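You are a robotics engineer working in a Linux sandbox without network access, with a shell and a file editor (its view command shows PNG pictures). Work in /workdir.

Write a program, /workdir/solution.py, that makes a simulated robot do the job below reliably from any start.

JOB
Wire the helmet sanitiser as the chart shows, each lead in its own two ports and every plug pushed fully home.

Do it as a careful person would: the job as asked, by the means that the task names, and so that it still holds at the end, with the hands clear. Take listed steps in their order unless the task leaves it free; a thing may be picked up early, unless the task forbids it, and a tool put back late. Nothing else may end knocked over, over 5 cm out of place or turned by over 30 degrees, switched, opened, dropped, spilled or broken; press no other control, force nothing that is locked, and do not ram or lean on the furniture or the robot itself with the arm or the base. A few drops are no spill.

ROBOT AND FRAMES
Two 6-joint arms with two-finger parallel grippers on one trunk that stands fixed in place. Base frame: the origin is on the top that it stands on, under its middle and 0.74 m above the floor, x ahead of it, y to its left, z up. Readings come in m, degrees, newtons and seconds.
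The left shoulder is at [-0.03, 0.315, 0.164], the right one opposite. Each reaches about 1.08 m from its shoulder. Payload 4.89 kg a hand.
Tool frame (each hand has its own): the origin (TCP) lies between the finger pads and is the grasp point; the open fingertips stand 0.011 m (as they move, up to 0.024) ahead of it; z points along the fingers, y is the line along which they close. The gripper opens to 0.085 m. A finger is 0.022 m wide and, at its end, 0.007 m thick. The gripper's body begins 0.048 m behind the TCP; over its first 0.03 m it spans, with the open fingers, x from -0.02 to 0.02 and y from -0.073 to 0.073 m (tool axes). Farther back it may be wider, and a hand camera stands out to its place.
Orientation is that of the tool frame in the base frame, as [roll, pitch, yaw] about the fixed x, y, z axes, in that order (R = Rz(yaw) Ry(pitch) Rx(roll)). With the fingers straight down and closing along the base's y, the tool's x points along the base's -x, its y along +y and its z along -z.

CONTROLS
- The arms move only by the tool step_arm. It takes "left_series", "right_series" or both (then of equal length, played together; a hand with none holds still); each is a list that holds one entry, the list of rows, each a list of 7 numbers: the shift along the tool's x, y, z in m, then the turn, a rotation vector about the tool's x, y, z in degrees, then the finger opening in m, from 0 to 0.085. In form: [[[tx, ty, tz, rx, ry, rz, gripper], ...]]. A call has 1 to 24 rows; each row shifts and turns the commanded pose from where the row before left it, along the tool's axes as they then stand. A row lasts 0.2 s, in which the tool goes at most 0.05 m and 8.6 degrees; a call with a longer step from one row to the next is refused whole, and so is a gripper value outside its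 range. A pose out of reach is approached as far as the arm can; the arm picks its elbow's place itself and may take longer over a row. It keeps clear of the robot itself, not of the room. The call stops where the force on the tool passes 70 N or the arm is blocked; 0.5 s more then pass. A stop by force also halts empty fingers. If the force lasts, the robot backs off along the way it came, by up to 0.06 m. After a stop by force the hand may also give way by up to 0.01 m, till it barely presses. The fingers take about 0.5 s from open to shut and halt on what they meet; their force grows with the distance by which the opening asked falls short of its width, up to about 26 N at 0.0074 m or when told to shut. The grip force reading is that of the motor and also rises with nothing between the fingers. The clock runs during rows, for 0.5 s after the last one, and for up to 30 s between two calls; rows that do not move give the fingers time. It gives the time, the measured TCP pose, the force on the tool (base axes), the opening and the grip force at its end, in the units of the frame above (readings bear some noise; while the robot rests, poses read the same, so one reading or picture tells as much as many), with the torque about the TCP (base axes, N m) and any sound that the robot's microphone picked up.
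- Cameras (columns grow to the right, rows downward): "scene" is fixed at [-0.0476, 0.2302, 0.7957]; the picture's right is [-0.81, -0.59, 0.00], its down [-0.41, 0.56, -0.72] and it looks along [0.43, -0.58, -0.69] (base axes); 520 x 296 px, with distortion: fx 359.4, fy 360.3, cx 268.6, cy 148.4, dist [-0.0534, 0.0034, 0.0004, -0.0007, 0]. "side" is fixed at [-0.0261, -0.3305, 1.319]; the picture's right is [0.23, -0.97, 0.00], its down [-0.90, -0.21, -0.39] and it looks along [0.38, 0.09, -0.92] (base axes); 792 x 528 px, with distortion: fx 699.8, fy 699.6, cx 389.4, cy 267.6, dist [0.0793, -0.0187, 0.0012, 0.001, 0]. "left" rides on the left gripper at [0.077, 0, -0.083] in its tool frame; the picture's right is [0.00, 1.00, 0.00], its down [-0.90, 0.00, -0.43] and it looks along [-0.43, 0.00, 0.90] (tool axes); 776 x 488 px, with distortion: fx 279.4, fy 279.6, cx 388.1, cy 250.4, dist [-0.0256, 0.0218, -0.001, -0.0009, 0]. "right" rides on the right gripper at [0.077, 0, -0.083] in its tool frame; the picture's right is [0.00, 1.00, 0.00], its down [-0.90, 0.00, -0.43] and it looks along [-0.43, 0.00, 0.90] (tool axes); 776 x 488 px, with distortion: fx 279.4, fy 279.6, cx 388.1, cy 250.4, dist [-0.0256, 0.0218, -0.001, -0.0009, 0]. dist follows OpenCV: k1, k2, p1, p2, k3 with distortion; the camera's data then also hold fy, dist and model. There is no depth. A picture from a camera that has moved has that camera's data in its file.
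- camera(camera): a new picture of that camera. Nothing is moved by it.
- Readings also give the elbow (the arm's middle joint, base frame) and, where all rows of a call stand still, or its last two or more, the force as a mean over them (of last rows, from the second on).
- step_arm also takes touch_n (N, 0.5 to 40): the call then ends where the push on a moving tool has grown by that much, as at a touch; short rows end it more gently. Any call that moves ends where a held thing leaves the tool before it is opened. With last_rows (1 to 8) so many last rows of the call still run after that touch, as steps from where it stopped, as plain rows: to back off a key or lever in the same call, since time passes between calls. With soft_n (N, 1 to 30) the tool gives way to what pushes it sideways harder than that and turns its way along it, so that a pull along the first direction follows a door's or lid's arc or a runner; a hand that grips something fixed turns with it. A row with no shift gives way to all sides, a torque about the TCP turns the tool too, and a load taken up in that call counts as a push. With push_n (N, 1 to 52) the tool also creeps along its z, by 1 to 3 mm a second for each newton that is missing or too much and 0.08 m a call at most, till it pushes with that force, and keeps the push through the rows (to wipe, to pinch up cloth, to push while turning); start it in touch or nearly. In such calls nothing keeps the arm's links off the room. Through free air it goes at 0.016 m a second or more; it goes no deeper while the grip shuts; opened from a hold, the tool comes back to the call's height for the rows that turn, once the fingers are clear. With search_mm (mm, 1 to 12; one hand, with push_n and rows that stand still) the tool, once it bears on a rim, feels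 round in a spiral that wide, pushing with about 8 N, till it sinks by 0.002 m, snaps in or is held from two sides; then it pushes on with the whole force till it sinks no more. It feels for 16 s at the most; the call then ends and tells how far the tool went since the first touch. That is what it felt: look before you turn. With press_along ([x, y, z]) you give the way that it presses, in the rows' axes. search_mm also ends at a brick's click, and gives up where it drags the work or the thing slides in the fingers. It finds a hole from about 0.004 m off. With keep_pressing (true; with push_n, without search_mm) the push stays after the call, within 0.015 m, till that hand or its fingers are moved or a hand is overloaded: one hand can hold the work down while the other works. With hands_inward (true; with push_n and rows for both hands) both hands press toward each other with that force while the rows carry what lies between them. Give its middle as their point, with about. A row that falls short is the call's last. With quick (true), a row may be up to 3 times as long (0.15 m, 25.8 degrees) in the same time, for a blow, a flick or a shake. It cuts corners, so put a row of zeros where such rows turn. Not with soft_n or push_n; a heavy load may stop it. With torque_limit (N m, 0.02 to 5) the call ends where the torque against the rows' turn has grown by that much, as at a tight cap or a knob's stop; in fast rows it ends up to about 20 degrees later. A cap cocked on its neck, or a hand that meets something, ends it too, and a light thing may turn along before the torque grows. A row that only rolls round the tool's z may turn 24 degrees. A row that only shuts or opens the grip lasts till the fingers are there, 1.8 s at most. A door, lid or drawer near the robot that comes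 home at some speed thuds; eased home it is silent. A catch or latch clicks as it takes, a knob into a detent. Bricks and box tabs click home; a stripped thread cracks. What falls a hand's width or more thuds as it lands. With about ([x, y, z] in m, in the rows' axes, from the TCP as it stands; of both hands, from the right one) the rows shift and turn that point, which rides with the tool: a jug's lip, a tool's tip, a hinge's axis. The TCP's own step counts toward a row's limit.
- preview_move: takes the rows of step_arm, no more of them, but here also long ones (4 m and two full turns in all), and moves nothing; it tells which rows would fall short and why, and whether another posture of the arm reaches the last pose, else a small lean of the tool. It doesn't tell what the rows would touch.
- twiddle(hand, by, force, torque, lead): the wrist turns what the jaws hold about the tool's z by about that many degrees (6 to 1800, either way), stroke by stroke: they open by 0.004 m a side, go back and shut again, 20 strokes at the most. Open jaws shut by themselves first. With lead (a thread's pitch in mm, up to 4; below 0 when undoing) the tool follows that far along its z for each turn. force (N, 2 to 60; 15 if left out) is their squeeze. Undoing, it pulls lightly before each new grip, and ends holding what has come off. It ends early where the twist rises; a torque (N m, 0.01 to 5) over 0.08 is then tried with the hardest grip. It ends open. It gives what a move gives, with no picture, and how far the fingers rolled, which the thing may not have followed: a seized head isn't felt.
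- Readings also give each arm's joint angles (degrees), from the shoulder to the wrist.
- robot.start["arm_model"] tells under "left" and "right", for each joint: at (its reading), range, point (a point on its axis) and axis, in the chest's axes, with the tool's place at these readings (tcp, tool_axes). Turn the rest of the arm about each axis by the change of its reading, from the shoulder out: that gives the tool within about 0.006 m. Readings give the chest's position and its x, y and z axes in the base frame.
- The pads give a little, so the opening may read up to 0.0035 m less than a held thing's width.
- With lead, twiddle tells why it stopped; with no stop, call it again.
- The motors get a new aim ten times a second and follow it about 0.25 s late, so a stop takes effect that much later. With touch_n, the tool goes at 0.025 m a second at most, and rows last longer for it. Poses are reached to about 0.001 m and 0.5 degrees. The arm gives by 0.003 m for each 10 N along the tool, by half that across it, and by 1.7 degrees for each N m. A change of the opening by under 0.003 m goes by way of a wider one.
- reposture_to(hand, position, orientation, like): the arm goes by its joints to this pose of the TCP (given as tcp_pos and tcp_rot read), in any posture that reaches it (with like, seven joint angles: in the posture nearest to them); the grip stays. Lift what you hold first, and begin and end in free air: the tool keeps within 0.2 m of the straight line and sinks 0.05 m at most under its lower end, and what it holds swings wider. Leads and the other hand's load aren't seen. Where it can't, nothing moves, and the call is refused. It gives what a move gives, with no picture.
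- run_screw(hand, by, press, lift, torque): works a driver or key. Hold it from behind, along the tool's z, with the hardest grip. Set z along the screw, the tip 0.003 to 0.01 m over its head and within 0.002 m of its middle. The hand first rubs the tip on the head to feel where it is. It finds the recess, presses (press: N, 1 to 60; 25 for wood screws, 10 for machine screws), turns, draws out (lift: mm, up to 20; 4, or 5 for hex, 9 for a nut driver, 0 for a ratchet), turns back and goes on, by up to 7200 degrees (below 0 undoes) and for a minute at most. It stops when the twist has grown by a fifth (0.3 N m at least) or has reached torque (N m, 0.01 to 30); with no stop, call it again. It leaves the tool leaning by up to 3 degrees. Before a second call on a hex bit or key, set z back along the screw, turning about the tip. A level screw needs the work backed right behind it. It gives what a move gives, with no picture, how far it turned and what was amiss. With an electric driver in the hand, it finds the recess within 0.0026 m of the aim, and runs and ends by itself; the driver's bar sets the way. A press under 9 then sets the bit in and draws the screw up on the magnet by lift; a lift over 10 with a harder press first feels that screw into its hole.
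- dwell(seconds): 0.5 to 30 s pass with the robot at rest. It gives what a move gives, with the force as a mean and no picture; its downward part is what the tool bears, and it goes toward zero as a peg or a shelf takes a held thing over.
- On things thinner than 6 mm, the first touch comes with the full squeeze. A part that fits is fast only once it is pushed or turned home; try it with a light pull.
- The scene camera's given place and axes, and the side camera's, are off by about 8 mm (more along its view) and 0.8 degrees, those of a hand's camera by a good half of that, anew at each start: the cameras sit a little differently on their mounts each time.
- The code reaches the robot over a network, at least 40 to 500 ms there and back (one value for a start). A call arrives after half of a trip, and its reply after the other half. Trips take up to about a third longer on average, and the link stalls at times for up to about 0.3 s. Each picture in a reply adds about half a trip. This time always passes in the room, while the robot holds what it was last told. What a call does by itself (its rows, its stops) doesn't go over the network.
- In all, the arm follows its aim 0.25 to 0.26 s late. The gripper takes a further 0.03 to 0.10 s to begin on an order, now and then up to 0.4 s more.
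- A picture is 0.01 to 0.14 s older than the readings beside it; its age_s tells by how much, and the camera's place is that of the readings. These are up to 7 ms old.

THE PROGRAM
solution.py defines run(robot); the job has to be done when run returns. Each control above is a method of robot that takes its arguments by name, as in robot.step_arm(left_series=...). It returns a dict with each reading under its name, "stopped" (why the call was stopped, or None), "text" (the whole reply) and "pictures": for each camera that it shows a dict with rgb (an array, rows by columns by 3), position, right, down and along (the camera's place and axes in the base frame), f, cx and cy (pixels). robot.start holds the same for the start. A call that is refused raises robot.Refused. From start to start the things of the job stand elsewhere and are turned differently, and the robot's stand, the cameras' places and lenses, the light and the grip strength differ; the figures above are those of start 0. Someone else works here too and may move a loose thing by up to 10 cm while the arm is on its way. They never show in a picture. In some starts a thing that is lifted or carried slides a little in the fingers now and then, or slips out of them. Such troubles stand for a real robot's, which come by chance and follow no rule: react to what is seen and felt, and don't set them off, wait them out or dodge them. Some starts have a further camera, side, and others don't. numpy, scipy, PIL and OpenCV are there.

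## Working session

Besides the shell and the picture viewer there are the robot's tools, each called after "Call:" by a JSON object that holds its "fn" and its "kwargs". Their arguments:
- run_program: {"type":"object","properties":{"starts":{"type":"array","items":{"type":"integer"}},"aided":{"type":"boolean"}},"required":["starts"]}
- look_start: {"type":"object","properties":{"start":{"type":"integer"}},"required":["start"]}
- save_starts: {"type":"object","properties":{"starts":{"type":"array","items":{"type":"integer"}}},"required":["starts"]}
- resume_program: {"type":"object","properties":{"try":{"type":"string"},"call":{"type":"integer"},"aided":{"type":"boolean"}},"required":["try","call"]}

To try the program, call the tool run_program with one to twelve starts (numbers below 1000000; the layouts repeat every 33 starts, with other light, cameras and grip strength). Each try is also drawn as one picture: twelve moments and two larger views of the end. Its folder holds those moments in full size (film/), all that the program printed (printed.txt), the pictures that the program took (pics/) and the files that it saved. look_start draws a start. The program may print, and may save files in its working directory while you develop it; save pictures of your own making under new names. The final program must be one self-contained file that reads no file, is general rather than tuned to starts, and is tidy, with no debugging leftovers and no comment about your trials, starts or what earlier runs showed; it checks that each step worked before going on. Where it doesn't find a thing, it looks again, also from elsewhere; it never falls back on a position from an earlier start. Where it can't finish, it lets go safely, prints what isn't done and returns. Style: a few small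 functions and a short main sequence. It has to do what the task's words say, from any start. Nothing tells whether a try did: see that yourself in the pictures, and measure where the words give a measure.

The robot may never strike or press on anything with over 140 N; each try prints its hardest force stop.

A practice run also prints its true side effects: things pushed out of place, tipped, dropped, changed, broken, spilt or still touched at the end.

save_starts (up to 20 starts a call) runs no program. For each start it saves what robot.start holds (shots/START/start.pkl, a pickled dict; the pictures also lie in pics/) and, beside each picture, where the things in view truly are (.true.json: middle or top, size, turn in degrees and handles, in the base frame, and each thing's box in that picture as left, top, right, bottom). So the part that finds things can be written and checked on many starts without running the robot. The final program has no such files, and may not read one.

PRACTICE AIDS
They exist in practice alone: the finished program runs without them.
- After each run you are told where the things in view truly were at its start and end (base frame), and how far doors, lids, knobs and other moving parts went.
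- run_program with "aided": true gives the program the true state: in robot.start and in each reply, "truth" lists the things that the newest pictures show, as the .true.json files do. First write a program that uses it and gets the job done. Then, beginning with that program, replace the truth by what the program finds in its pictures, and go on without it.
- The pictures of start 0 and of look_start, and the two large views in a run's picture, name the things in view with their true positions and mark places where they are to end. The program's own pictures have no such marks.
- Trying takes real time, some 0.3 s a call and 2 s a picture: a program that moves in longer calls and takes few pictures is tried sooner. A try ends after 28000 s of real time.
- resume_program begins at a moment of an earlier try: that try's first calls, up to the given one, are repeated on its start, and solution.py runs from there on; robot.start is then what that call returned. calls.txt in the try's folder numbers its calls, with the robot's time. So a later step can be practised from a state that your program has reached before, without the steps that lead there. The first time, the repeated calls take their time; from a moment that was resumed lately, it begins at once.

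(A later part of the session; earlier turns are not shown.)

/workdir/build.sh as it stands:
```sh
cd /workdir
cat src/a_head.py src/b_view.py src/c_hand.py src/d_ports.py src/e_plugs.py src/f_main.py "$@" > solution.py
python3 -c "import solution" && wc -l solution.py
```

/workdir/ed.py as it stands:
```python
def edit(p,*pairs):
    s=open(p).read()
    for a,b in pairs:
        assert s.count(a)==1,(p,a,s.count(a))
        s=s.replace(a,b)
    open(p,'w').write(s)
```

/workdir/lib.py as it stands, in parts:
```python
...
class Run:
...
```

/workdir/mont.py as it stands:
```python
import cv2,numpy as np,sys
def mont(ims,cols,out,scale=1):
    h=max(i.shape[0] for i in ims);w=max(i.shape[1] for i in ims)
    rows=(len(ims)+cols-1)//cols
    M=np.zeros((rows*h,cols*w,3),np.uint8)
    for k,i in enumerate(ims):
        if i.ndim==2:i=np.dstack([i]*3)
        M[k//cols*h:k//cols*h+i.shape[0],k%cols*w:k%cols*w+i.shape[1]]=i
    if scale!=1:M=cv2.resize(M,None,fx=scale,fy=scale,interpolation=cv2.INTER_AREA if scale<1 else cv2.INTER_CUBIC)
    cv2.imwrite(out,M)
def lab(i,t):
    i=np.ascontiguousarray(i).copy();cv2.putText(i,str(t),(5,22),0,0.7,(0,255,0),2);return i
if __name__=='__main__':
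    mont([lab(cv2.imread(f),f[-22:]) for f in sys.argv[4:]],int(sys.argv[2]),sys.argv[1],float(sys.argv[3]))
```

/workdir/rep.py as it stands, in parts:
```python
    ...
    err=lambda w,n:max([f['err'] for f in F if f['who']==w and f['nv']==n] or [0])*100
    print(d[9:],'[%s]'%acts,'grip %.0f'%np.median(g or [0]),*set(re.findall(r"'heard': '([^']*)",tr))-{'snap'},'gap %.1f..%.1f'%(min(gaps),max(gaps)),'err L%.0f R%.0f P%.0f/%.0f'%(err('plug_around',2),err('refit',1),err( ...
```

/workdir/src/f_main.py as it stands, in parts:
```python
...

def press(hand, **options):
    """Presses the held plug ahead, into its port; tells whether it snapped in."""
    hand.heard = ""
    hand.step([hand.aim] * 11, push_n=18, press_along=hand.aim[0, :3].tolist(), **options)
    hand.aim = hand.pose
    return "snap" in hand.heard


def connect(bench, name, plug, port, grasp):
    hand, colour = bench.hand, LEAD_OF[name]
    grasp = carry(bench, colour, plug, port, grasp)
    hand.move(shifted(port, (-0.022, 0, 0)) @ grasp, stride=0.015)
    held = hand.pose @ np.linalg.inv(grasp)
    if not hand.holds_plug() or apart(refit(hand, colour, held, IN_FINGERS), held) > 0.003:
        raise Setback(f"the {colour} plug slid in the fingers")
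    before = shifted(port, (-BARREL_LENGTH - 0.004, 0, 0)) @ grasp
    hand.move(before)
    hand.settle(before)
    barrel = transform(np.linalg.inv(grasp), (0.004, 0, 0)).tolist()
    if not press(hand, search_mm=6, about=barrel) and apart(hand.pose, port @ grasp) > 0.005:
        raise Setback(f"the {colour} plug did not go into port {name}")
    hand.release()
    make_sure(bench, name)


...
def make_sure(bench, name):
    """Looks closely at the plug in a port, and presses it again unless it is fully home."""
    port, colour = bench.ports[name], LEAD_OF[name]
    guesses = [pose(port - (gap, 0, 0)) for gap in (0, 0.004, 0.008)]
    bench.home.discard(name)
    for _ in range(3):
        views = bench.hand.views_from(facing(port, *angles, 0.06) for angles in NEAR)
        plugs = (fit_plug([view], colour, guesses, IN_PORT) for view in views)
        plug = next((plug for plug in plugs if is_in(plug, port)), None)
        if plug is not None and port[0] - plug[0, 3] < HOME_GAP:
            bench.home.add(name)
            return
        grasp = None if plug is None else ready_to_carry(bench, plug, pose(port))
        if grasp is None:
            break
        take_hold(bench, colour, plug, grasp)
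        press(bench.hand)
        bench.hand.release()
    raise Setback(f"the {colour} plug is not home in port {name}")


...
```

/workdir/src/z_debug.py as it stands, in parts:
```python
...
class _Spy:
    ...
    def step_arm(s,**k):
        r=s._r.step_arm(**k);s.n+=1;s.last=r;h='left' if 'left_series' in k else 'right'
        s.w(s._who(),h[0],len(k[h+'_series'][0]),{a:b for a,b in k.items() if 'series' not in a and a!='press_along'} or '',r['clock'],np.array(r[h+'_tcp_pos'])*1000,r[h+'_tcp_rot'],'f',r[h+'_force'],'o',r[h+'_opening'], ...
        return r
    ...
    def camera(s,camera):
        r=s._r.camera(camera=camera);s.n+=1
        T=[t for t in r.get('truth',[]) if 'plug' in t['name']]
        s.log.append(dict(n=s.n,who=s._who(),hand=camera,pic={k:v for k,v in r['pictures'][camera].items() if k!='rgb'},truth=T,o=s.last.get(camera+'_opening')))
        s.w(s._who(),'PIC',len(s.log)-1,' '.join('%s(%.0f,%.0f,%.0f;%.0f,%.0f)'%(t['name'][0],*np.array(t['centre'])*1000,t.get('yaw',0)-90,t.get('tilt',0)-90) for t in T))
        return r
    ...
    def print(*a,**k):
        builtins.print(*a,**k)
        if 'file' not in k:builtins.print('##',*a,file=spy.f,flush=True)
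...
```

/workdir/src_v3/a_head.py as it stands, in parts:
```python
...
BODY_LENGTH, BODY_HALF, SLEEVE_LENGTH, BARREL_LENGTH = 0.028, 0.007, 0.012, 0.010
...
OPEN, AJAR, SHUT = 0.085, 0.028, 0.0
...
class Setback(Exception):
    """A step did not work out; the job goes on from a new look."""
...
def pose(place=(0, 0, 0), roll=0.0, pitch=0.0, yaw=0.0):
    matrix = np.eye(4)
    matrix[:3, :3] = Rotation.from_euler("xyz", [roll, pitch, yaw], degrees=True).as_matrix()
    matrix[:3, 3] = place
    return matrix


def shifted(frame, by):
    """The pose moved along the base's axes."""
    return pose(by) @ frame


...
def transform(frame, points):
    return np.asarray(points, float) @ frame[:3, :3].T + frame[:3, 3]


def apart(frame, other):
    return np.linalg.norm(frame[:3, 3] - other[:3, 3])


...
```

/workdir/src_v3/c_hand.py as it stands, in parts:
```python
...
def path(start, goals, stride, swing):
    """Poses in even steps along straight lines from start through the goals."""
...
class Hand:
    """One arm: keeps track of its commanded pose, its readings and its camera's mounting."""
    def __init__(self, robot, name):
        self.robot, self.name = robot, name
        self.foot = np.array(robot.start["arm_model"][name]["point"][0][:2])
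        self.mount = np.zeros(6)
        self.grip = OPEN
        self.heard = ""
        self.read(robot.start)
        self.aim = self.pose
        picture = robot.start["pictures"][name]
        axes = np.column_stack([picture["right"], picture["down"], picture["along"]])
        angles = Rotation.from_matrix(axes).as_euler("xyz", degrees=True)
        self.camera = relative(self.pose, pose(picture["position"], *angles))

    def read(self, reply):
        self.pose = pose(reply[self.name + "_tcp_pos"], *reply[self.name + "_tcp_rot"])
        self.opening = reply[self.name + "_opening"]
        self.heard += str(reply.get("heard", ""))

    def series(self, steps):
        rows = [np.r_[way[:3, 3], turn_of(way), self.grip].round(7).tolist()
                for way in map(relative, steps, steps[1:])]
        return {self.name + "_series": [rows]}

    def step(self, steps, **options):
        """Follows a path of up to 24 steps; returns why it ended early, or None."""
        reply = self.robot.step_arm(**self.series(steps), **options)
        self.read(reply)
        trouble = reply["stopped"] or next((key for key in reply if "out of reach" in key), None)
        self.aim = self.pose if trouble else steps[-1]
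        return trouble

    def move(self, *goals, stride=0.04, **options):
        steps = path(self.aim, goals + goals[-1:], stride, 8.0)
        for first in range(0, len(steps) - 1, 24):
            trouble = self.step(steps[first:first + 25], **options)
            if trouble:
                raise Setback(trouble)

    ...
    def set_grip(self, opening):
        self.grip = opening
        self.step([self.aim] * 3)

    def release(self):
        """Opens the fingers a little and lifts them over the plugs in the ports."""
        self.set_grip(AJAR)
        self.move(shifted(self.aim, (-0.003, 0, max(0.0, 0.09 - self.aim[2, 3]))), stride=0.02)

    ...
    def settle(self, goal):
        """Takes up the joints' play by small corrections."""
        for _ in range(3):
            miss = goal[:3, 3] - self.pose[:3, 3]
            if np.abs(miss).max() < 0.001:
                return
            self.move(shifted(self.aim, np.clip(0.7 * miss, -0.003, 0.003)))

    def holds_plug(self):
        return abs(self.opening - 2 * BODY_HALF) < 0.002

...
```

```bash
cd /workdir && cat > t20.py <<'EOF'
from lib import *
# for every re-press: truth of that plug over time
for d in sorted(glob.glob('runs/01[4-8]_start*')):
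    if not os.path.exists(d+'/log.pkl'):continue
    tr=open(d+'/trace.txt').read()
    for m in re.finditer(r'^(\d+) press<make_sure.*?\[ *([\d.-]+) +([\d.-]+) .*$',tr,re.M):
        n=int(m[1]);y=float(m[3])/1000;R=Run(d)
        out=[];last=None
        for l in R.log:
            for t in l['truth']:
                if abs(t['centre'][1]-y)<0.01 and t['centre'][2]>0.03:
                    s='(%.1f,%.1f,%.1f;%.0f,%.0f)'%(*np.array(t['centre'])*1000,t.get('yaw',0)-90,t.get('tilt',0)-90)
                    if s!=last:out.append('%d%s'%(l['n'],s));last=s
        print(d[5:],n,'snap' in m[0],' '.join(out))
EOF
python3 t20.py
```

```text
014_start34 561 False 138(353.0,-102.0,39.0;0,1) 146(375.0,-100.0,40.0;0,0) 473(371.0,-100.0,40.0;1,-1) 560(371.0,-100.0,40.0;1,0) 566(375.0,-100.0,40.0;1,0)
014_start51 217 False 166(353.0,9.0,39.0;-1,3) 173(375.0,10.0,39.0;0,2) 222(375.0,10.0,40.0;0,0)
015_start27 240 False 160(403.0,-101.0,41.0;1,1) 168(425.0,-100.0,40.0;0,0) 245(425.0,-100.0,40.0;1,0)
016_start142 184 False 170(353.0,-200.0,38.0;-1,3) 178(374.0,-199.0,39.0;-1,2) 189(375.0,-200.0,40.0;-1,1) 213(375.0,-200.0,40.0;0,1) 265(375.0,-200.0,40.0;0,0)
016_start142 260 False 170(353.0,-200.0,38.0;-1,3) 178(374.0,-199.0,39.0;-1,2) 189(375.0,-200.0,40.0;-1,1) 213(375.0,-200.0,40.0;0,1) 265(375.0,-200.0,40.0;0,0)
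018_start162 241 False 96(351.0,-224.0,40.0;0,0) 104(375.0,-225.0,40.0;0,-1) 180(374.0,-225.0,39.0;0,3) 246(375.0,-225.0,39.0;0,2)
```

```bash
cd /workdir && cat > src/y_exp.py <<'EOF'

# experiment: let go of the plug at some point of the first try at some ports
import sys as _s2
_mv=Hand.move;_cn=connect;_st=dict(left=None,seen=set(),rng=None)
def connect(bench,name,*a):
    if _st['rng'] is None:_st['rng']=np.random.default_rng(int(abs(bench.ports['1'][0])*1e7))
    _st['left']=None
    if name not in _st['seen'] and _st['rng'].random()<0.5:_st['left']=int(_st['rng'].integers(1,5))
    _st['seen'].add(name)
    try:return _cn(bench,name,*a)
    finally:_st['left']=None
def _move(self,*g,**k):
    _mv(self,*g,**k)
    if _st['left'] and self.grip==SHUT:
        _st['left']-=1
        if not _st['left']:
            print('INJECT drop',np.round(self.pose[:3,3]*1000));self.set_grip(0.02);self.step([self.aim]*3);self.set_grip(SHUT)
Hand.move=_move
EOF
sh build.sh src/y_exp.py src/z_debug.py
```

```text
986 solution.py
```

Call:
{"fn": "run_program", "kwargs": {"starts": [138,139,140,144,147,155], "aided": true}}

```text
start 138: the program ran to its end; ended at 410 s after 311 calls; force stops 0; side effects: none; picture: runs/019_start138/film.png
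truly, at the start (base frame, m): red lead middle [0.181, -0.117, 0.003]; red plug middle [0.329, 0.099, 0.007], turned 84.0 degrees; red plug middle [0.283, -0.359, 0.007], turned 84.0 degrees; yellow lead middle [0.209, -0.088, 0.003]; yellow plug middle [0.343, 0.05, 0.007], turned 76.0 degrees; yellow plug middle [0.266, -0.271, 0.007], turned 77.0 degrees; blue lead middle [0.259, -0.118, 0.003]; blue plug middle [0.35, -0.036, 0.007], turned 78.0 degrees; blue plug middle [0.307, -0.231, 0.007], turned 78.0 degrees; wiring chart middle [0.591, -0.12, 0.303], turned -90.0 degrees; polisher leaflet middle [0.591, 0.35, 0.303], turned -90.0 degrees
truly, at the end (base frame, m): red lead middle [0.23, -0.173, 0.013]; red plug middle [0.375, 0.01, 0.04], turned 90.0 degrees; red plug middle [0.375, -0.365, 0.04], turned 91.0 degrees; yellow lead middle [0.259, 0.009, 0.018]; yellow plug middle [0.375, 0.135, 0.04], turned 90.0 degrees; yellow plug middle [0.375, -0.1, 0.041], turned 90.0 degrees; blue lead middle [0.3, -0.135, 0.028]; blue plug middle [0.375, -0.045, 0.04], turned 90.0 degrees; blue plug middle [0.375, -0.225, 0.04], turned 90.0 degrees; wiring chart middle [0.591, -0.12, 0.303], turned -90.0 degrees
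INJECT drop [340. -45.  86.]
Looking again: the blue plug slid in the fingers
INJECT drop [338. -99.  84.]
Looking again: the yellow plug slid in the fingers
INJECT drop [ 353. -223.   58.]
Looking again: the blue plug did not go into port UV LAMP

start 139: the program ran to its end; ended at 453 s after 304 calls; force stops 0; side effects: none; picture: runs/019_start139/film.png
truly, at the start (base frame, m): red lead middle [0.208, -0.131, 0.003]; red plug middle [0.347, 0.091, 0.007], turned 86.0 degrees; red plug middle [0.319, -0.368, 0.007], turned 86.0 degrees; yellow lead middle [0.229, -0.14, 0.003]; yellow plug middle [0.32, 0.028, 0.007], turned 92.0 degrees; yellow plug middle [0.332, -0.301, 0.007], turned 92.0 degrees; blue lead middle [0.238, -0.155, 0.003]; blue plug middle [0.317, -0.062, 0.007], turned 85.0 degrees; blue plug middle [0.3, -0.261, 0.007], turned 85.0 degrees; wiring chart middle [0.601, -0.16, 0.303], turned -90.0 degrees; polisher leaflet middle [0.591, 0.3, 0.303], turned -90.0 degrees
truly, at the end (base frame, m): red lead middle [0.233, -0.214, 0.013]; red plug middle [0.375, -0.04, 0.04], turned 89.0 degrees; red plug middle [0.375, -0.415, 0.04], turned 90.0 degrees; yellow lead middle [0.258, -0.039, 0.017]; yellow plug middle [0.374, 0.085, 0.04], turned 90.0 degrees; yellow plug middle [0.375, -0.15, 0.04], turned 90.0 degrees; blue lead middle [0.3, -0.185, 0.028]; blue plug middle [0.375, -0.095, 0.04], turned 90.0 degrees; blue plug middle [0.375, -0.275, 0.04], turned 90.0 degrees; wiring chart middle [0.601, -0.16, 0.303], turned -90.0 degrees; worn pad middle [0.305, 0.202, 0.021], turned -90.0 degrees; pad board middle [0.305, 0.202, 0.004], turned -90.0 degrees
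INJECT drop [356. -96.  61.]
Looking again: the blue plug did not go into port 2
INJECT drop [338.  89.  85.]
Looking again: the red plug slid in the fingers
INJECT drop [325.  43.  85.]
Looking again: the yellow plug slid in the fingers

start 140: the program ran to its end; ended at 396 s after 300 calls; force stops 0; side effects: none; picture: runs/019_start140/film.png
truly, at the start (base frame, m): red lead middle [0.194, -0.09, 0.003]; red plug middle [0.32, 0.14, 0.007], turned 90.0 degrees; red plug middle [0.317, -0.32, 0.007], turned 90.0 degrees; yellow lead middle [0.22, -0.099, 0.003]; yellow plug middle [0.311, 0.07, 0.007], turned 92.0 degrees; yellow plug middle [0.325, -0.26, 0.007], turned 92.0 degrees; blue lead middle [0.241, -0.088, 0.003]; blue plug middle [0.339, -0.015, 0.007], turned 72.0 degrees; blue plug middle [0.278, -0.205, 0.007], turned 72.0 degrees; wiring chart middle [0.59, -0.116, 0.303], turned -91.0 degrees; polisher leaflet middle [0.591, 0.35, 0.303], turned -90.0 degrees
truly, at the end (base frame, m): red lead middle [0.234, -0.166, 0.013]; red plug middle [0.375, 0.01, 0.04], turned 90.0 degrees; red plug middle [0.375, -0.365, 0.04], turned 91.0 degrees; yellow lead middle [0.257, 0.018, 0.017]; yellow plug middle [0.375, 0.135, 0.04], turned 90.0 degrees; yellow plug middle [0.375, -0.1, 0.04], turned 90.0 degrees; blue lead middle [0.3, -0.135, 0.028]; blue plug middle [0.375, -0.045, 0.04], turned 90.0 degrees; blue plug middle [0.375, -0.225, 0.04], turned 90.0 degrees; wiring chart middle [0.59, -0.116, 0.303], turned -91.0 degrees
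INJECT drop [ 312. -320.   86.]
Looking again: the red plug slid in the fingers
INJECT drop [ 347. -223.   58.]
Looking again: the blue plug slid in the fingers
INJECT drop [340. 135.  85.]
Looking again: the yellow plug slid in the fingers

start 144: the program ran to its end; ended at 526 s after 333 calls; force stops 0; side effects: none; picture: runs/019_start144/film.png
truly, at the start (base frame, m): red lead middle [0.184, -0.079, 0.003]; red plug middle [0.334, 0.136, 0.007], turned 84.0 degrees; red plug middle [0.283, -0.322, 0.007], turned 84.0 degrees; yellow lead middle [0.195, -0.091, 0.003]; yellow plug middle [0.325, 0.049, 0.007], turned 78.0 degrees; yellow plug middle [0.255, -0.273, 0.007], turned 78.0 degrees; blue lead middle [0.244, -0.129, 0.003]; blue plug middle [0.293, -0.016, 0.007], turned 102.0 degrees; blue plug middle [0.334, -0.212, 0.007], turned 102.0 degrees; wiring chart middle [0.596, -0.105, 0.303], turned -88.0 degrees; polisher leaflet middle [0.591, 0.35, 0.303], turned -90.0 degrees; worn pad middle [0.305, 0.252, 0.021], turned -90.0 degrees
truly, at the end (base frame, m): red lead middle [0.229, -0.171, 0.012]; red plug middle [0.375, 0.01, 0.04], turned 90.0 degrees; red plug middle [0.375, -0.365, 0.04], turned 90.0 degrees; yellow lead middle [0.258, 0.019, 0.018]; yellow plug middle [0.375, 0.135, 0.04], turned 90.0 degrees; yellow plug middle [0.374, -0.1, 0.041], turned 90.0 degrees; blue lead middle [0.299, -0.135, 0.028]; blue plug middle [0.375, -0.045, 0.04], turned 90.0 degrees; blue plug middle [0.375, -0.225, 0.04], turned 90.0 degrees; wiring chart middle [0.596, -0.105, 0.303], turned -88.0 degrees
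INJECT drop [ 352. -226.   61.]
Looking again: the blue plug did not go into port UV LAMP
INJECT drop [ 351. -365.   59.]
Looking again: the red plug did not go into port FAN
INJECT drop [ 338. -102.   85.]
Looking again: the yellow plug slid in the fingers
INJECT drop [354. 135.  60.]
Looking again: the yellow plug did not go into port OZONE

start 147: the program ran to its end; ended at 308 s after 262 calls; force stops 0; side effects: none; picture: runs/019_start147/film.png
truly, at the start (base frame, m): red lead middle [0.232, -0.306, 0.003]; red plug middle [0.345, -0.07, 0.007], turned 93.0 degrees; red plug middle [0.369, -0.529, 0.007], turned 93.0 degrees; yellow lead middle [0.284, -0.296, 0.003]; yellow plug middle [0.371, -0.125, 0.007], turned 95.0 degrees; yellow plug middle [0.397, -0.454, 0.007], turned 90.0 degrees; blue lead middle [0.322, -0.321, 0.003]; blue plug middle [0.372, -0.204, 0.007], turned 106.0 degrees; blue plug middle [0.407, -0.404, 0.007], turned 105.0 degrees; polisher leaflet middle [0.641, 0.2, 0.303], turned -90.0 degrees; wiring chart middle [0.648, -0.277, 0.303], turned -91.0 degrees; worn pad middle [0.355, 0.102, 0.021], turned -90.0 degrees; spindle thumb nut middle [0.38, 0.25, 0.109], turned -90.0 degrees; clamp flange middle [0.38, 0.25, 0.097], turned -90.0 degrees; pad board middle [0.355, 0.102, 0.004], turned -90.0 degrees; new pad middle [0.38, 0.25, 0.081], turned -90.0 degrees
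truly, at the end (base frame, m): red lead middle [0.281, -0.312, 0.012]; red plug middle [0.425, -0.14, 0.04], turned 90.0 degrees; red plug middle [0.425, -0.515, 0.04], turned 91.0 degrees; yellow lead middle [0.311, -0.14, 0.018]; yellow plug middle [0.425, -0.015, 0.04], turned 90.0 degrees; yellow plug middle [0.425, -0.25, 0.04], turned 90.0 degrees; blue lead middle [0.35, -0.285, 0.027]; blue plug middle [0.425, -0.195, 0.04], turned 90.0 degrees; blue plug middle [0.425, -0.375, 0.04], turned 90.0 degrees; spindle thumb nut middle [0.38, 0.25, 0.109], turned -90.0 degrees; clamp flange middle [0.38, 0.25, 0.097], turned -90.0 degrees; new pad middle [0.38, 0.25, 0.081], turned -90.0 degrees; spindle polisher middle [0.38, 0.25, 0.058], turned -90.0 degrees; polisher leaflet middle [0.641, 0.2, 0.303], turned -90.0 degrees; worn pad middle [0.355, 0.102, 0.021], turned -90.0 degrees; wiring chart middle [0.648, -0.277, 0.303], turned -91.0 degrees
INJECT drop [ 362. -526.   83.]
Looking again: the red plug slid in the fingers

start 155: the program ran to its end; ended at 427 s after 296 calls; force stops 0; side effects: none; picture: runs/019_start155/film.png
truly, at the start (base frame, m): red lead middle [0.097, -0.067, 0.003]; red plug middle [0.259, 0.138, 0.007], turned 80.0 degrees; red plug middle [0.182, -0.315, 0.007], turned 80.0 degrees; yellow lead middle [0.162, -0.11, 0.003]; yellow plug middle [0.266, 0.051, 0.007], turned 88.0 degrees; yellow plug middle [0.253, -0.279, 0.007], turned 88.0 degrees; blue lead middle [0.185, -0.093, 0.003]; blue plug middle [0.275, -0.009, 0.007], turned 78.0 degrees; blue plug middle [0.235, -0.205, 0.007], turned 78.0 degrees; wiring chart middle [0.541, -0.12, 0.303], turned -90.0 degrees; polisher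 leaflet middle [0.541, 0.35, 0.303], turned -90.0 degrees
truly, at the end (base frame, m): red lead middle [0.176, -0.168, 0.013]; red plug middle [0.325, 0.01, 0.04], turned 90.0 degrees; red plug middle [0.325, -0.365, 0.04], turned 89.0 degrees; yellow lead middle [0.207, 0.016, 0.017]; yellow plug middle [0.325, 0.135, 0.04], turned 90.0 degrees; yellow plug middle [0.325, -0.1, 0.04], turned 90.0 degrees; blue lead middle [0.25, -0.135, 0.028]; blue plug middle [0.325, -0.045, 0.04], turned 89.0 degrees; blue plug middle [0.325, -0.225, 0.04], turned 90.0 degrees; wiring chart middle [0.541, -0.12, 0.303], turned -90.0 degrees
INJECT drop [296. -46.  60.]
Looking again: the blue plug slid in the fingers
INJECT drop [ 289. -365.   83.]
Looking again: the red plug slid in the fingers
```

```bash
cd /workdir && python3 rep.py 019; cat > t21.py <<'EOF'
from lib import *
# every plug whose true x in the port was ever short of home: history, with measured gaps
tot=0
for d in sorted(glob.glob('runs/0%s_start*'%sys.argv[1])):
    if not os.path.exists(d+'/log.pkl'):continue
    R=Run(d)
    if not R.states:continue
    for name,p in R.states[0]['ports'].items():
        face=round(p[0],2);out=[];last=None;bad=False;tot+=1
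        for l in R.log:
            for t in l['truth']:
                c=t['centre']
                if abs(c[1]-p[1])<0.01 and 0.03<c[2]<0.05 and c[0]>face-0.025:
                    s='(%.0f,%.0f,%.0f;%.0f,%.0f)'%((face-0.015-c[0])*1000,(c[1]-p[1])*1000,c[2]*1000-40,t.get('yaw',0)-90,t.get('tilt',0)-90)
                    bad|=face-0.015-c[0]>0.0004
                    if s!=last:out.append('%d%s'%(l['n'],s));last=s
        if bad:
            g=['%d:%.1f'%(R.log[f['i']]['n'],(p[0]-f['fit'][0,3])*1000) for f in R.fits if f['who']=='plug_at' and f['nv']==1 and f['fit'] is not None and abs(f['fit'][1,3]-p[1])<0.01]
            print(d[5:],name,' '.join(out),'| seen',*g)
print(tot)
EOF
python3 t21.py '1[4-9]'
```

```text
start138 [2 2 F aO 1 3 U U 3 O] grip 39 gap -1.8..0.4 err L8 R6 P0/9 none [53, 53] extra 2 touch 1 slide 1.0 presses 7
start139 [2 2 F 1 aO 1 3 U O O] grip 32 gap -1.5..0.6 err L8 R9 P0/9 none [] extra 0 touch 0 slide 1.4 presses 7
start140 [2 F F aO 1 3 U U O O] grip 33 gap -0.8..0.6 err L6 R8 P0/7 none [] extra 0 touch 1 slide 0.8 presses 6
start144 [2 U U F F aO 1 3 3 O O] grip 31 gap -1.4..-0.1 err L6 R6 P0/5 none [] extra 0 touch 0 slide 0.8 presses 9
start147 [2 U F' F' a1' 3' O' 1'] grip 33 gap -1.1..1.1 err L4 R5 P0/4 none [] extra 0 touch 2 slide 0.7 presses 6
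start155 [2 2 U aO 1 3 O aF F F] grip 20 gap -1.3..1.1 err L4 R5 P0/5 none [] extra 0 touch 1 slide 0.8 presses 6
014_start25 3 107(0,-0,1;1,-2) 123(1,-0,1;1,-2) 194(1,-0,1;1,-1) | seen 107:-0.6 220:-0.4
014_start34 OZONE 288(1,-0,1;-1,-3) 473(1,-1,0;4,-1) 486(1,-1,0;3,0) 509(1,-1,0;2,1) 536(0,-0,0;-1,0) | seen 288:-0.1 321:0.2 359:0.1 415:-0.1 503:1.9 536:0.6 545:0.7
014_start34 3 146(0,-0,0;0,0) 473(4,-0,0;1,-1) 560(4,-0,0;1,0) 566(0,-0,0;1,0) | seen 146:0.0 554:3.3 566:-0.3
016_start142 3 178(1,1,-1;-1,2) 189(0,-0,0;-1,1) 213(0,-0,0;0,1) 265(0,-0,0;0,0) | seen 178:1.9 189:1.1 254:1.4 265:0.8
016_start162 UV LAMP 104(0,0,0;0,-1) 209(1,1,0;-3,0) 270(2,1,-2;-1,4) 291(3,1,-1;-3,3) 321(3,1,-1;-3,2) | seen 104:-0.3
018_start162 UV LAMP 104(0,0,0;0,-1) 180(1,0,-1;0,3) 246(0,0,-1;0,2) | seen 104:-0.6 235:1.4 246:0.6
019_start139 OZONE 279(1,-0,0;0,0) | seen 279:-0.5 288:-0.3
019_start144 3 260(1,0,1;0,-2) | seen 260:-1.1 326:-0.1
240
```

```bash
cd /workdir && for a in "019_start139 27[1-9]" "019_start144 25[2-9]" "014_start25 (99|10[0-6])"; do set -- $a; grep -E "^$2 " runs/$1/trace.txt | sed -E "s/\{'push_n.*about': \[[^]]*\]\}//; s/stopped in row[^{]*//" | cut -c1-330; echo; done; sed -n '273,277p' runs/019_start139/calls.txt | cut -c1-200
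```

```text
271 refit<connect<connect PIC 68 r(375,-40,40;-1,0) r(375,-415,40;0,0) y(352,85,40;0,0) y(375,-150,40;0,-1) b(375,-95,40;0,0) b(375,-275,40;0,-1)
271   # fit_plug refit1 yellow (366.8,86.2,41.0|0.0,-4.1,-0.1) d(0.0,0.2,1.4|0.0,-4.0,-0.0) err 0.094
272 move<_move<connect l 2  411.1 [353.1  86.1  60.4] [179.9, 8.0, -179.8] f [-0.2, -0.5, -0.7] o 0.0141 32.0  
273 move<_move<settle l 2  412.4 [352.9  84.8  60.1] [179.9, 8.0, -179.8] f [0.1, 0.0, -0.2] o 0.0141 31.7  
274 press<connect<connect l 10  420.8 [366.7  85.5  60.2] [-179.7, 7.7, -179.9] f [1.1, 0.7, -0.8] o 0.0141 31.2 {'the left tool went since the first touch': [0.006, 0.0003, 0.0001], 'heard': 'snap'}
275 set_grip<release<connect l 2  422.2 [365.3  85.1  60.2] [-179.7, 7.8, -179.9] f [0.2, 0.1, -0.2] o 0.0279 0.0  
276 move<_move<release l 3  423.6 [362.6  86.3  89. ] [-179.7, 7.8, -179.9] f [-0.1, 0.5, -0.1] o 0.0279 0.1  
277 reaches<views_from<make_sure l every row is in reach
278 move<_move<views_from l 2  425.1 [338.1  84.9  98.3] [-180.0, 12.1, -179.9] f [0.2, 0.1, -0.3] o 0.0279 0.0  
279 views_from<make_sure<connect PIC 69 r(375,-40,40;-1,0) r(375,-415,40;0,0) y(374,85,40;0,0) y(375,-150,40;0,0) b(375,-95,40;0,0) b(375,-275,40;0,-1)
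279   # fit_plug plug_at1 yellow (390.5,85.8,39.9|0.0,0.0,0.0) d(0.5,0.4,0.0|0.0,0.0,0.0) err 0.034

252 refit<connect<connect PIC 63 r(375,10,40;0,0) r(375,-365,40;0,0) y(347,93,7;-21,0) y(351,-100,40;1,-2) b(375,-45,40;0,0) b(375,-225,40;0,0)
252   # fit_plug refit1 yellow (365.8,-100.4,39.6|0.0,-1.3,0.2) d(0.0,0.0,0.2|0.0,-1.3,-0.0) err 0.014
253 move<_move<connect l 2  402.1 [351.9 -99.6  59.5] [-180.0, 7.9, -179.6] f [0.1, 0.0, -0.4] o 0.0139 30.2  
254 move<_move<settle l 2  403.4 [ 352.3 -100.4   59.8] [-180.0, 7.9, -179.6] f [-0.3, 0.7, 0.8] o 0.0139 30.9  
255 press<connect<connect l 10  407.8 [ 367.9 -100.2   60.7] [179.8, 6.9, 179.9] f [0.3, -1.0, 0.3] o 0.0139 30.8 {'the left tool went since the first touch': [0.0067, 0.0003, 0.0002], 'heard': 'snap'}
256 set_grip<release<connect l 2  409.2 [ 367.8 -100.1   60.6] [179.8, 6.9, 179.9] f [0.2, -0.4, 0.4] o 0.028 0.0  
257 move<_move<release l 3  410.6 [ 363.9 -100.6   89.2] [179.8, 6.9, 179.9] f [0.7, -0.2, -0.3] o 0.028 0.1  
258 reaches<views_from<make_sure l every row is in reach
259 move<_move<views_from l 2  412.2 [ 340.4 -101.7   98.3] [-179.7, 11.8, 180.0] f [0.0, 0.1, -0.5] o 0.028 0.0  

99 refit<connect<do_next PIC 28 r(389,97,7;0,0) r(388,-363,7;0,0) y(405,56,7;-28,0) y(404,-101,39;1,-1) b(425,-45,40;1,0) b(409,-266,7;-17,0)
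99   # fit_plug refit1 yellow (417.6,-101.2,38.8|-0.0,0.3,0.2) d(0.0,0.1,0.5|0.0,0.2,-0.0) err 0.028
100 move<connect<do_next l 2  138.8 [ 404.3 -101.    58.6] [180.0, 7.7, -178.9] f [0.0, 0.7, 0.0] o 0.0143 20.0  
101 move<settle<connect l 2  140.1 [403.5 -99.4  59.6] [180.0, 7.7, -178.9] f [0.4, -0.3, 0.3] o 0.0143 19.4  
102 press<connect<do_next l 10 {'push_n': 18, 'about': [-0.02314856130663673, -0.0004859469228197111, 0.022651192697106495], 'search_mm': 6} 144.5 [ 416.9 -100.1   59.9] [179.9, 7.0, -179.1] f [-1.4, 0.2, -0.7] o 0.0143 19.5 {'the left tool went since the first touch': [0.0063, 0.0, 0.0001], 'heard': 'snap'}
103 set_grip<release<connect l 2  145.9 [ 416.9 -100.1   59.9] [179.9, 7.0, -179.1] f [-0.6, 0.5, -0.7] o 0.028 0.1  
104 move<release<connect l 3  147.4 [ 412.5 -100.2   89.9] [179.9, 7.0, -179.1] f [0.4, 0.6, -0.3] o 0.028 0.1  
105 reaches<views_from<make_sure l every row is in reach
106 move<views_from<make_sure l 2  148.9 [388.1 -99.4  97.9] [-180.0, 12.1, -179.9] f [-0.1, -0.6, 0.5] o 0.028 0.0  

273 412.4 s step_arm
274 420.8 s step_arm
275 422.2 s step_arm
276 423.6 s step_arm
277 423.9 s preview_move
```

```bash
cd /workdir && cp src/y_exp.py src/y_drop.py && cat > src/y_exp.py <<'EOF'

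def run(robot):
    np.set_printoptions(precision=1,suppress=True)
    H=Hand.__new__(Hand);H.robot=robot;H.name='left';H.grip=SHUT;H.heard=''
    H.read(robot.start);H.aim=H.pose
    def tr():
        r=robot.camera(camera='left')
        t=min([t for t in r['truth'] if 'plug' in t['name']],key=lambda t:abs(t['centre'][1]-H.pose[1,3]))
        return t['centre'],t.get('tilt'),r.get('left_force')
    def go(dx):
        r=robot.step_arm(**H.series([H.aim,shifted(H.aim,(dx,0,0)),shifted(H.aim,(dx,0,0)),shifted(H.aim,(dx,0,0)),shifted(H.aim,(dx,0,0))]));H.aim=shifted(H.aim,(dx,0,0));H.read(r)
        print('aim %.1f'%(H.aim[0,3]*1000),H.pose[:3,3]*1000,r['left_force'],r.get('heard',''),tr()[:2])
    print(tr())
    print('press',press(H),H.pose[:3,3]*1000,tr())
    for i in range(10):go(-0.001)
    for i in range(12):go(0.001)
    H.release()
EOF
sh build.sh src/y_exp.py
```

```text
903 solution.py
```

Call:
{"fn": "resume_program", "kwargs": {"try": "019_start139", "call": 274, "aided": true}}

```text
start 139: the program ran to its end; ended at 474 s after 49 calls; force stops 0; side effects: none; picture: runs/020_start139/film.png
truly, at the start (base frame, m): red lead middle [0.208, -0.131, 0.003]; red plug middle [0.347, 0.091, 0.007], turned 86.0 degrees; red plug middle [0.319, -0.368, 0.007], turned 86.0 degrees; yellow lead middle [0.229, -0.14, 0.003]; yellow plug middle [0.32, 0.028, 0.007], turned 92.0 degrees; yellow plug middle [0.332, -0.301, 0.007], turned 92.0 degrees; blue lead middle [0.238, -0.155, 0.003]; blue plug middle [0.317, -0.062, 0.007], turned 85.0 degrees; blue plug middle [0.3, -0.261, 0.007], turned 85.0 degrees; wiring chart middle [0.601, -0.16, 0.303], turned -90.0 degrees; polisher leaflet middle [0.591, 0.3, 0.303], turned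 -90.0 degrees
truly, at the end (base frame, m): red lead middle [0.233, -0.214, 0.013]; red plug middle [0.375, -0.04, 0.04], turned 89.0 degrees; red plug middle [0.375, -0.415, 0.04], turned 90.0 degrees; yellow lead middle [0.258, -0.039, 0.017]; yellow plug middle [0.375, 0.085, 0.04], turned 90.0 degrees; yellow plug middle [0.375, -0.15, 0.04], turned 90.0 degrees; blue lead middle [0.3, -0.185, 0.028]; blue plug middle [0.375, -0.095, 0.04], turned 90.0 degrees; blue plug middle [0.375, -0.275, 0.04], turned 90.0 degrees; worn pad middle [0.305, 0.202, 0.021], turned -90.0 degrees; pad board middle [0.305, 0.202, 0.004], turned -90.0 degrees; clamp flange middle [0.33, 0.35, 0.097], turned -90.0 degrees; new pad middle [0.33, 0.35, 0.081], turned -90.0 degrees; spindle thumb nut middle [0.33, 0.35, 0.109], turned -90.0 degrees; spindle polisher middle [0.33, 0.35, 0.058], turned -90.0 degrees; polisher leaflet middle [0.591, 0.3, 0.303], turned -90.0 degrees
([0.374, 0.085, 0.04], 90, None)
press False [367.3  85.2  60.3] ([0.375, 0.085, 0.04], 89, None)
aim 366.3 [367.2  85.1  60.2] [-11.3, 1.3, 2.4]  ([0.375, 0.085, 0.04], 89)
aim 365.3 [367.2  85.1  60.2] [-12.0, 0.8, 2.4]  ([0.375, 0.085, 0.04], 89)
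aim 364.3 [367.2  85.1  60.1] [-7.7, 2.1, 2.1]  ([0.375, 0.085, 0.04], 90)
aim 363.3 [367.1  85.   60. ] [-3.0, 3.1, 1.5]  ([0.375, 0.085, 0.04], 90)
aim 362.3 [367.1  85.1  60. ] [0.5, -0.1, 0.9]  ([0.375, 0.085, 0.04], 90)
aim 361.3 [367.1  85.1  60. ] [-0.6, 0.8, 0.4]  ([0.375, 0.085, 0.04], 90)
aim 360.3 [367.   85.1  59.9] [4.8, 1.8, -0.3]  ([0.375, 0.085, 0.04], 90)
aim 359.3 [367.   85.1  59.8] [6.0, -0.7, -2.7]  ([0.375, 0.085, 0.04], 90)
aim 358.3 [366.2  85.1  59.8] [9.0, 0.3, -2.2]  ([0.374, 0.085, 0.04], 90)
aim 357.3 [365.4  85.1  59.9] [8.9, 0.0, -2.1]  ([0.373, 0.085, 0.04], 90)
aim 358.3 [365.4  85.   60. ] [4.6, 1.2, -0.6]  ([0.373, 0.085, 0.04], 90)
aim 359.3 [365.4  85.   60. ] [4.8, 0.8, -1.4]  ([0.373, 0.085, 0.04], 90)
aim 360.3 [365.5  85.1  60.1] [0.3, 0.4, 0.2]  ([0.373, 0.085, 0.04], 90)
aim 361.3 [365.5  85.   60.2] [-2.7, 1.8, 1.7]  ([0.373, 0.085, 0.04], 90)
aim 362.3 [365.7  85.1  60.3] [-6.8, 2.4, -1.0]  ([0.373, 0.085, 0.04], 89)
aim 363.3 [365.7  85.2  60.3] [-8.4, -0.6, 2.0]  ([0.373, 0.085, 0.04], 90)
aim 364.3 [366.6  85.   60.3] [-9.5, -0.3, -0.1]  ([0.374, 0.085, 0.04], 89)
aim 365.3 [367.1  85.1  60.5] [-8.9, -0.2, 1.8]  ([0.375, 0.085, 0.04], 89)
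aim 366.3 [367.2  85.1  60.5] [-11.2, 0.6, 2.2]  ([0.375, 0.085, 0.04], 89)
aim 367.3 [367.3  85.2  60.6] [-16.0, -0.2, 4.1]  ([0.375, 0.085, 0.04], 89)
aim 368.3 [367.3  85.1  60.6] [-18.4, 1.3, 5.0]  ([0.375, 0.085, 0.04], 89)
aim 369.3 [367.4  85.2  60.6] [-21.6, -1.6, 5.1]  ([0.375, 0.085, 0.04], 89)
```

```bash
cd /workdir && cat > e21.py <<'EOF'
from ed import edit
edit('src/c_hand.py',
('''        self.heard = ""
''',''),
('''self.heard += str(''','''self.heard = str('''))
edit('src/f_main.py',
('''def press(hand, **options):
    """Presses the held plug ahead, into its port; tells whether it snapped in."""
    hand.heard = ""
    hand.step([hand.aim] * 11, push_n=18, press_along=hand.aim[0, :3].tolist(), **options)
    hand.aim = hand.pose
    return "snap" in hand.heard
''','''def insert(hand, port, grasp):
    """Feels the held plug's barrel into the port; tells whether it went in."""
    before = shifted(port, (-BARREL_LENGTH - 0.004, 0, 0)) @ grasp
    hand.move(before)
    hand.settle(before)
    if hand.holds_plug():
        hand.step([hand.aim] * 11, push_n=18, search_mm=6, press_along=hand.aim[0, :3].tolist(),
                  about=transform(np.linalg.inv(grasp), (0.004, 0, 0)).tolist())
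        hand.aim = hand.pose
    return "snap" in hand.heard or apart(hand.pose, port @ grasp) < 0.005


def push_home(hand):
    """Pushes the held plug on, past the port's friction, until it bears; then lets go."""
    with suppress(Setback):
        hand.move(shifted(hand.aim, (0.018, 0, 0)), stride=0.001, touch_n=15)
    hand.release()
'''),
('''    before = shifted(port, (-BARREL_LENGTH - 0.004, 0, 0)) @ grasp
    hand.move(before)
    hand.settle(before)
    barrel = transform(np.linalg.inv(grasp), (0.004, 0, 0)).tolist()
    if not press(hand, search_mm=6, about=barrel) and apart(hand.pose, port @ grasp) > 0.005:
        raise Setback(f"the {colour} plug did not go into port {name}")
    hand.release()
''','''    if not insert(hand, port, grasp):
        raise Setback(f"the {colour} plug did not go into port {name}")
    push_home(hand)
'''),
('''        press(bench.hand)
        bench.hand.release()
''','''        push_home(bench.hand)
'''))
EOF
python3 e21.py && sed -i "s/'presses',tr.count('push_n')/'presses',tr.count('push_n'),tr.count('move<push_home')/" rep.py && sh build.sh src/z_debug.py
```

```text
973 solution.py
```

Call:
{"fn": "run_program", "kwargs": {"starts": [139,155,195], "aided": true}}

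```text
start 139: the program ran to its end; ended at 322 s after 231 calls; force stops 0; side effects: none; picture: runs/021_start139/film.png
truly, at the start (base frame, m): red lead middle [0.208, -0.131, 0.003]; red plug middle [0.347, 0.091, 0.007], turned 86.0 degrees; red plug middle [0.319, -0.368, 0.007], turned 86.0 degrees; yellow lead middle [0.229, -0.14, 0.003]; yellow plug middle [0.32, 0.028, 0.007], turned 92.0 degrees; yellow plug middle [0.332, -0.301, 0.007], turned 92.0 degrees; blue lead middle [0.238, -0.155, 0.003]; blue plug middle [0.317, -0.062, 0.007], turned 85.0 degrees; blue plug middle [0.3, -0.261, 0.007], turned 85.0 degrees; wiring chart middle [0.601, -0.16, 0.303], turned -90.0 degrees; polisher leaflet middle [0.591, 0.3, 0.303], turned -90.0 degrees
truly, at the end (base frame, m): red lead middle [0.233, -0.213, 0.012]; red plug middle [0.375, -0.04, 0.04], turned 90.0 degrees; red plug middle [0.375, -0.415, 0.04], turned 90.0 degrees; yellow lead middle [0.259, -0.041, 0.017]; yellow plug middle [0.375, 0.085, 0.04], turned 90.0 degrees; yellow plug middle [0.375, -0.15, 0.04], turned 91.0 degrees; blue lead middle [0.3, -0.185, 0.028]; blue plug middle [0.375, -0.095, 0.04], turned 90.0 degrees; blue plug middle [0.375, -0.275, 0.04], turned 90.0 degrees; wiring chart middle [0.601, -0.16, 0.303], turned -90.0 degrees; worn pad middle [0.305, 0.202, 0.021], turned -90.0 degrees; pad board middle [0.305, 0.202, 0.004], turned -90.0 degrees

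start 155: the program ran to its end; ended at 383 s after 263 calls; force stops 0; side effects: none; picture: runs/021_start155/film.png
truly, at the start (base frame, m): red lead middle [0.097, -0.067, 0.003]; red plug middle [0.259, 0.138, 0.007], turned 80.0 degrees; red plug middle [0.182, -0.315, 0.007], turned 80.0 degrees; yellow lead middle [0.162, -0.11, 0.003]; yellow plug middle [0.266, 0.051, 0.007], turned 88.0 degrees; yellow plug middle [0.253, -0.279, 0.007], turned 88.0 degrees; blue lead middle [0.185, -0.093, 0.003]; blue plug middle [0.275, -0.009, 0.007], turned 78.0 degrees; blue plug middle [0.235, -0.205, 0.007], turned 78.0 degrees; wiring chart middle [0.541, -0.12, 0.303], turned -90.0 degrees; polisher leaflet middle [0.541, 0.35, 0.303], turned -90.0 degrees
truly, at the end (base frame, m): red lead middle [0.177, -0.167, 0.013]; red plug middle [0.325, 0.01, 0.04], turned 90.0 degrees; red plug middle [0.325, -0.365, 0.04], turned 89.0 degrees; yellow lead middle [0.207, 0.016, 0.017]; yellow plug middle [0.325, 0.135, 0.04], turned 90.0 degrees; yellow plug middle [0.325, -0.1, 0.04], turned 90.0 degrees; blue lead middle [0.25, -0.135, 0.028]; blue plug middle [0.325, -0.045, 0.04], turned 90.0 degrees; blue plug middle [0.325, -0.225, 0.04], turned 90.0 degrees; wiring chart middle [0.541, -0.12, 0.303], turned -90.0 degrees

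start 195: the program ran to its end; ended at 280 s after 245 calls; force stops 0; side effects: none; picture: runs/021_start195/film.png
truly, at the start (base frame, m): red lead middle [0.18, -0.118, 0.003]; red plug middle [0.276, 0.126, 0.007], turned 97.0 degrees; red plug middle [0.332, -0.33, 0.007], turned 97.0 degrees; yellow lead middle [0.255, -0.135, 0.003]; yellow plug middle [0.325, 0.043, 0.007], turned 101.0 degrees; yellow plug middle [0.379, -0.282, 0.007], turned 97.0 degrees; blue lead middle [0.247, -0.12, 0.005]; blue plug middle [0.305, -0.014, 0.007], turned 95.0 degrees; blue plug middle [0.33, -0.212, 0.007], turned 95.0 degrees; wiring chart middle [0.591, -0.132, 0.303], turned -91.0 degrees; polisher leaflet middle [0.591, 0.35, 0.303], turned -90.0 degrees; worn pad middle [0.305, 0.252, 0.021], turned -90.0 degrees
truly, at the end (base frame, m): red lead middle [0.233, -0.163, 0.013]; red plug middle [0.375, 0.01, 0.04], turned 90.0 degrees; red plug middle [0.375, -0.365, 0.04], turned 90.0 degrees; yellow lead middle [0.257, 0.013, 0.017]; yellow plug middle [0.375, 0.135, 0.04], turned 90.0 degrees; yellow plug middle [0.375, -0.1, 0.04], turned 90.0 degrees; blue lead middle [0.3, -0.135, 0.027]; blue plug middle [0.375, -0.045, 0.04], turned 90.0 degrees; blue plug middle [0.375, -0.225, 0.039], turned 91.0 degrees; wiring chart middle [0.591, -0.132, 0.303], turned -91.0 degrees
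```

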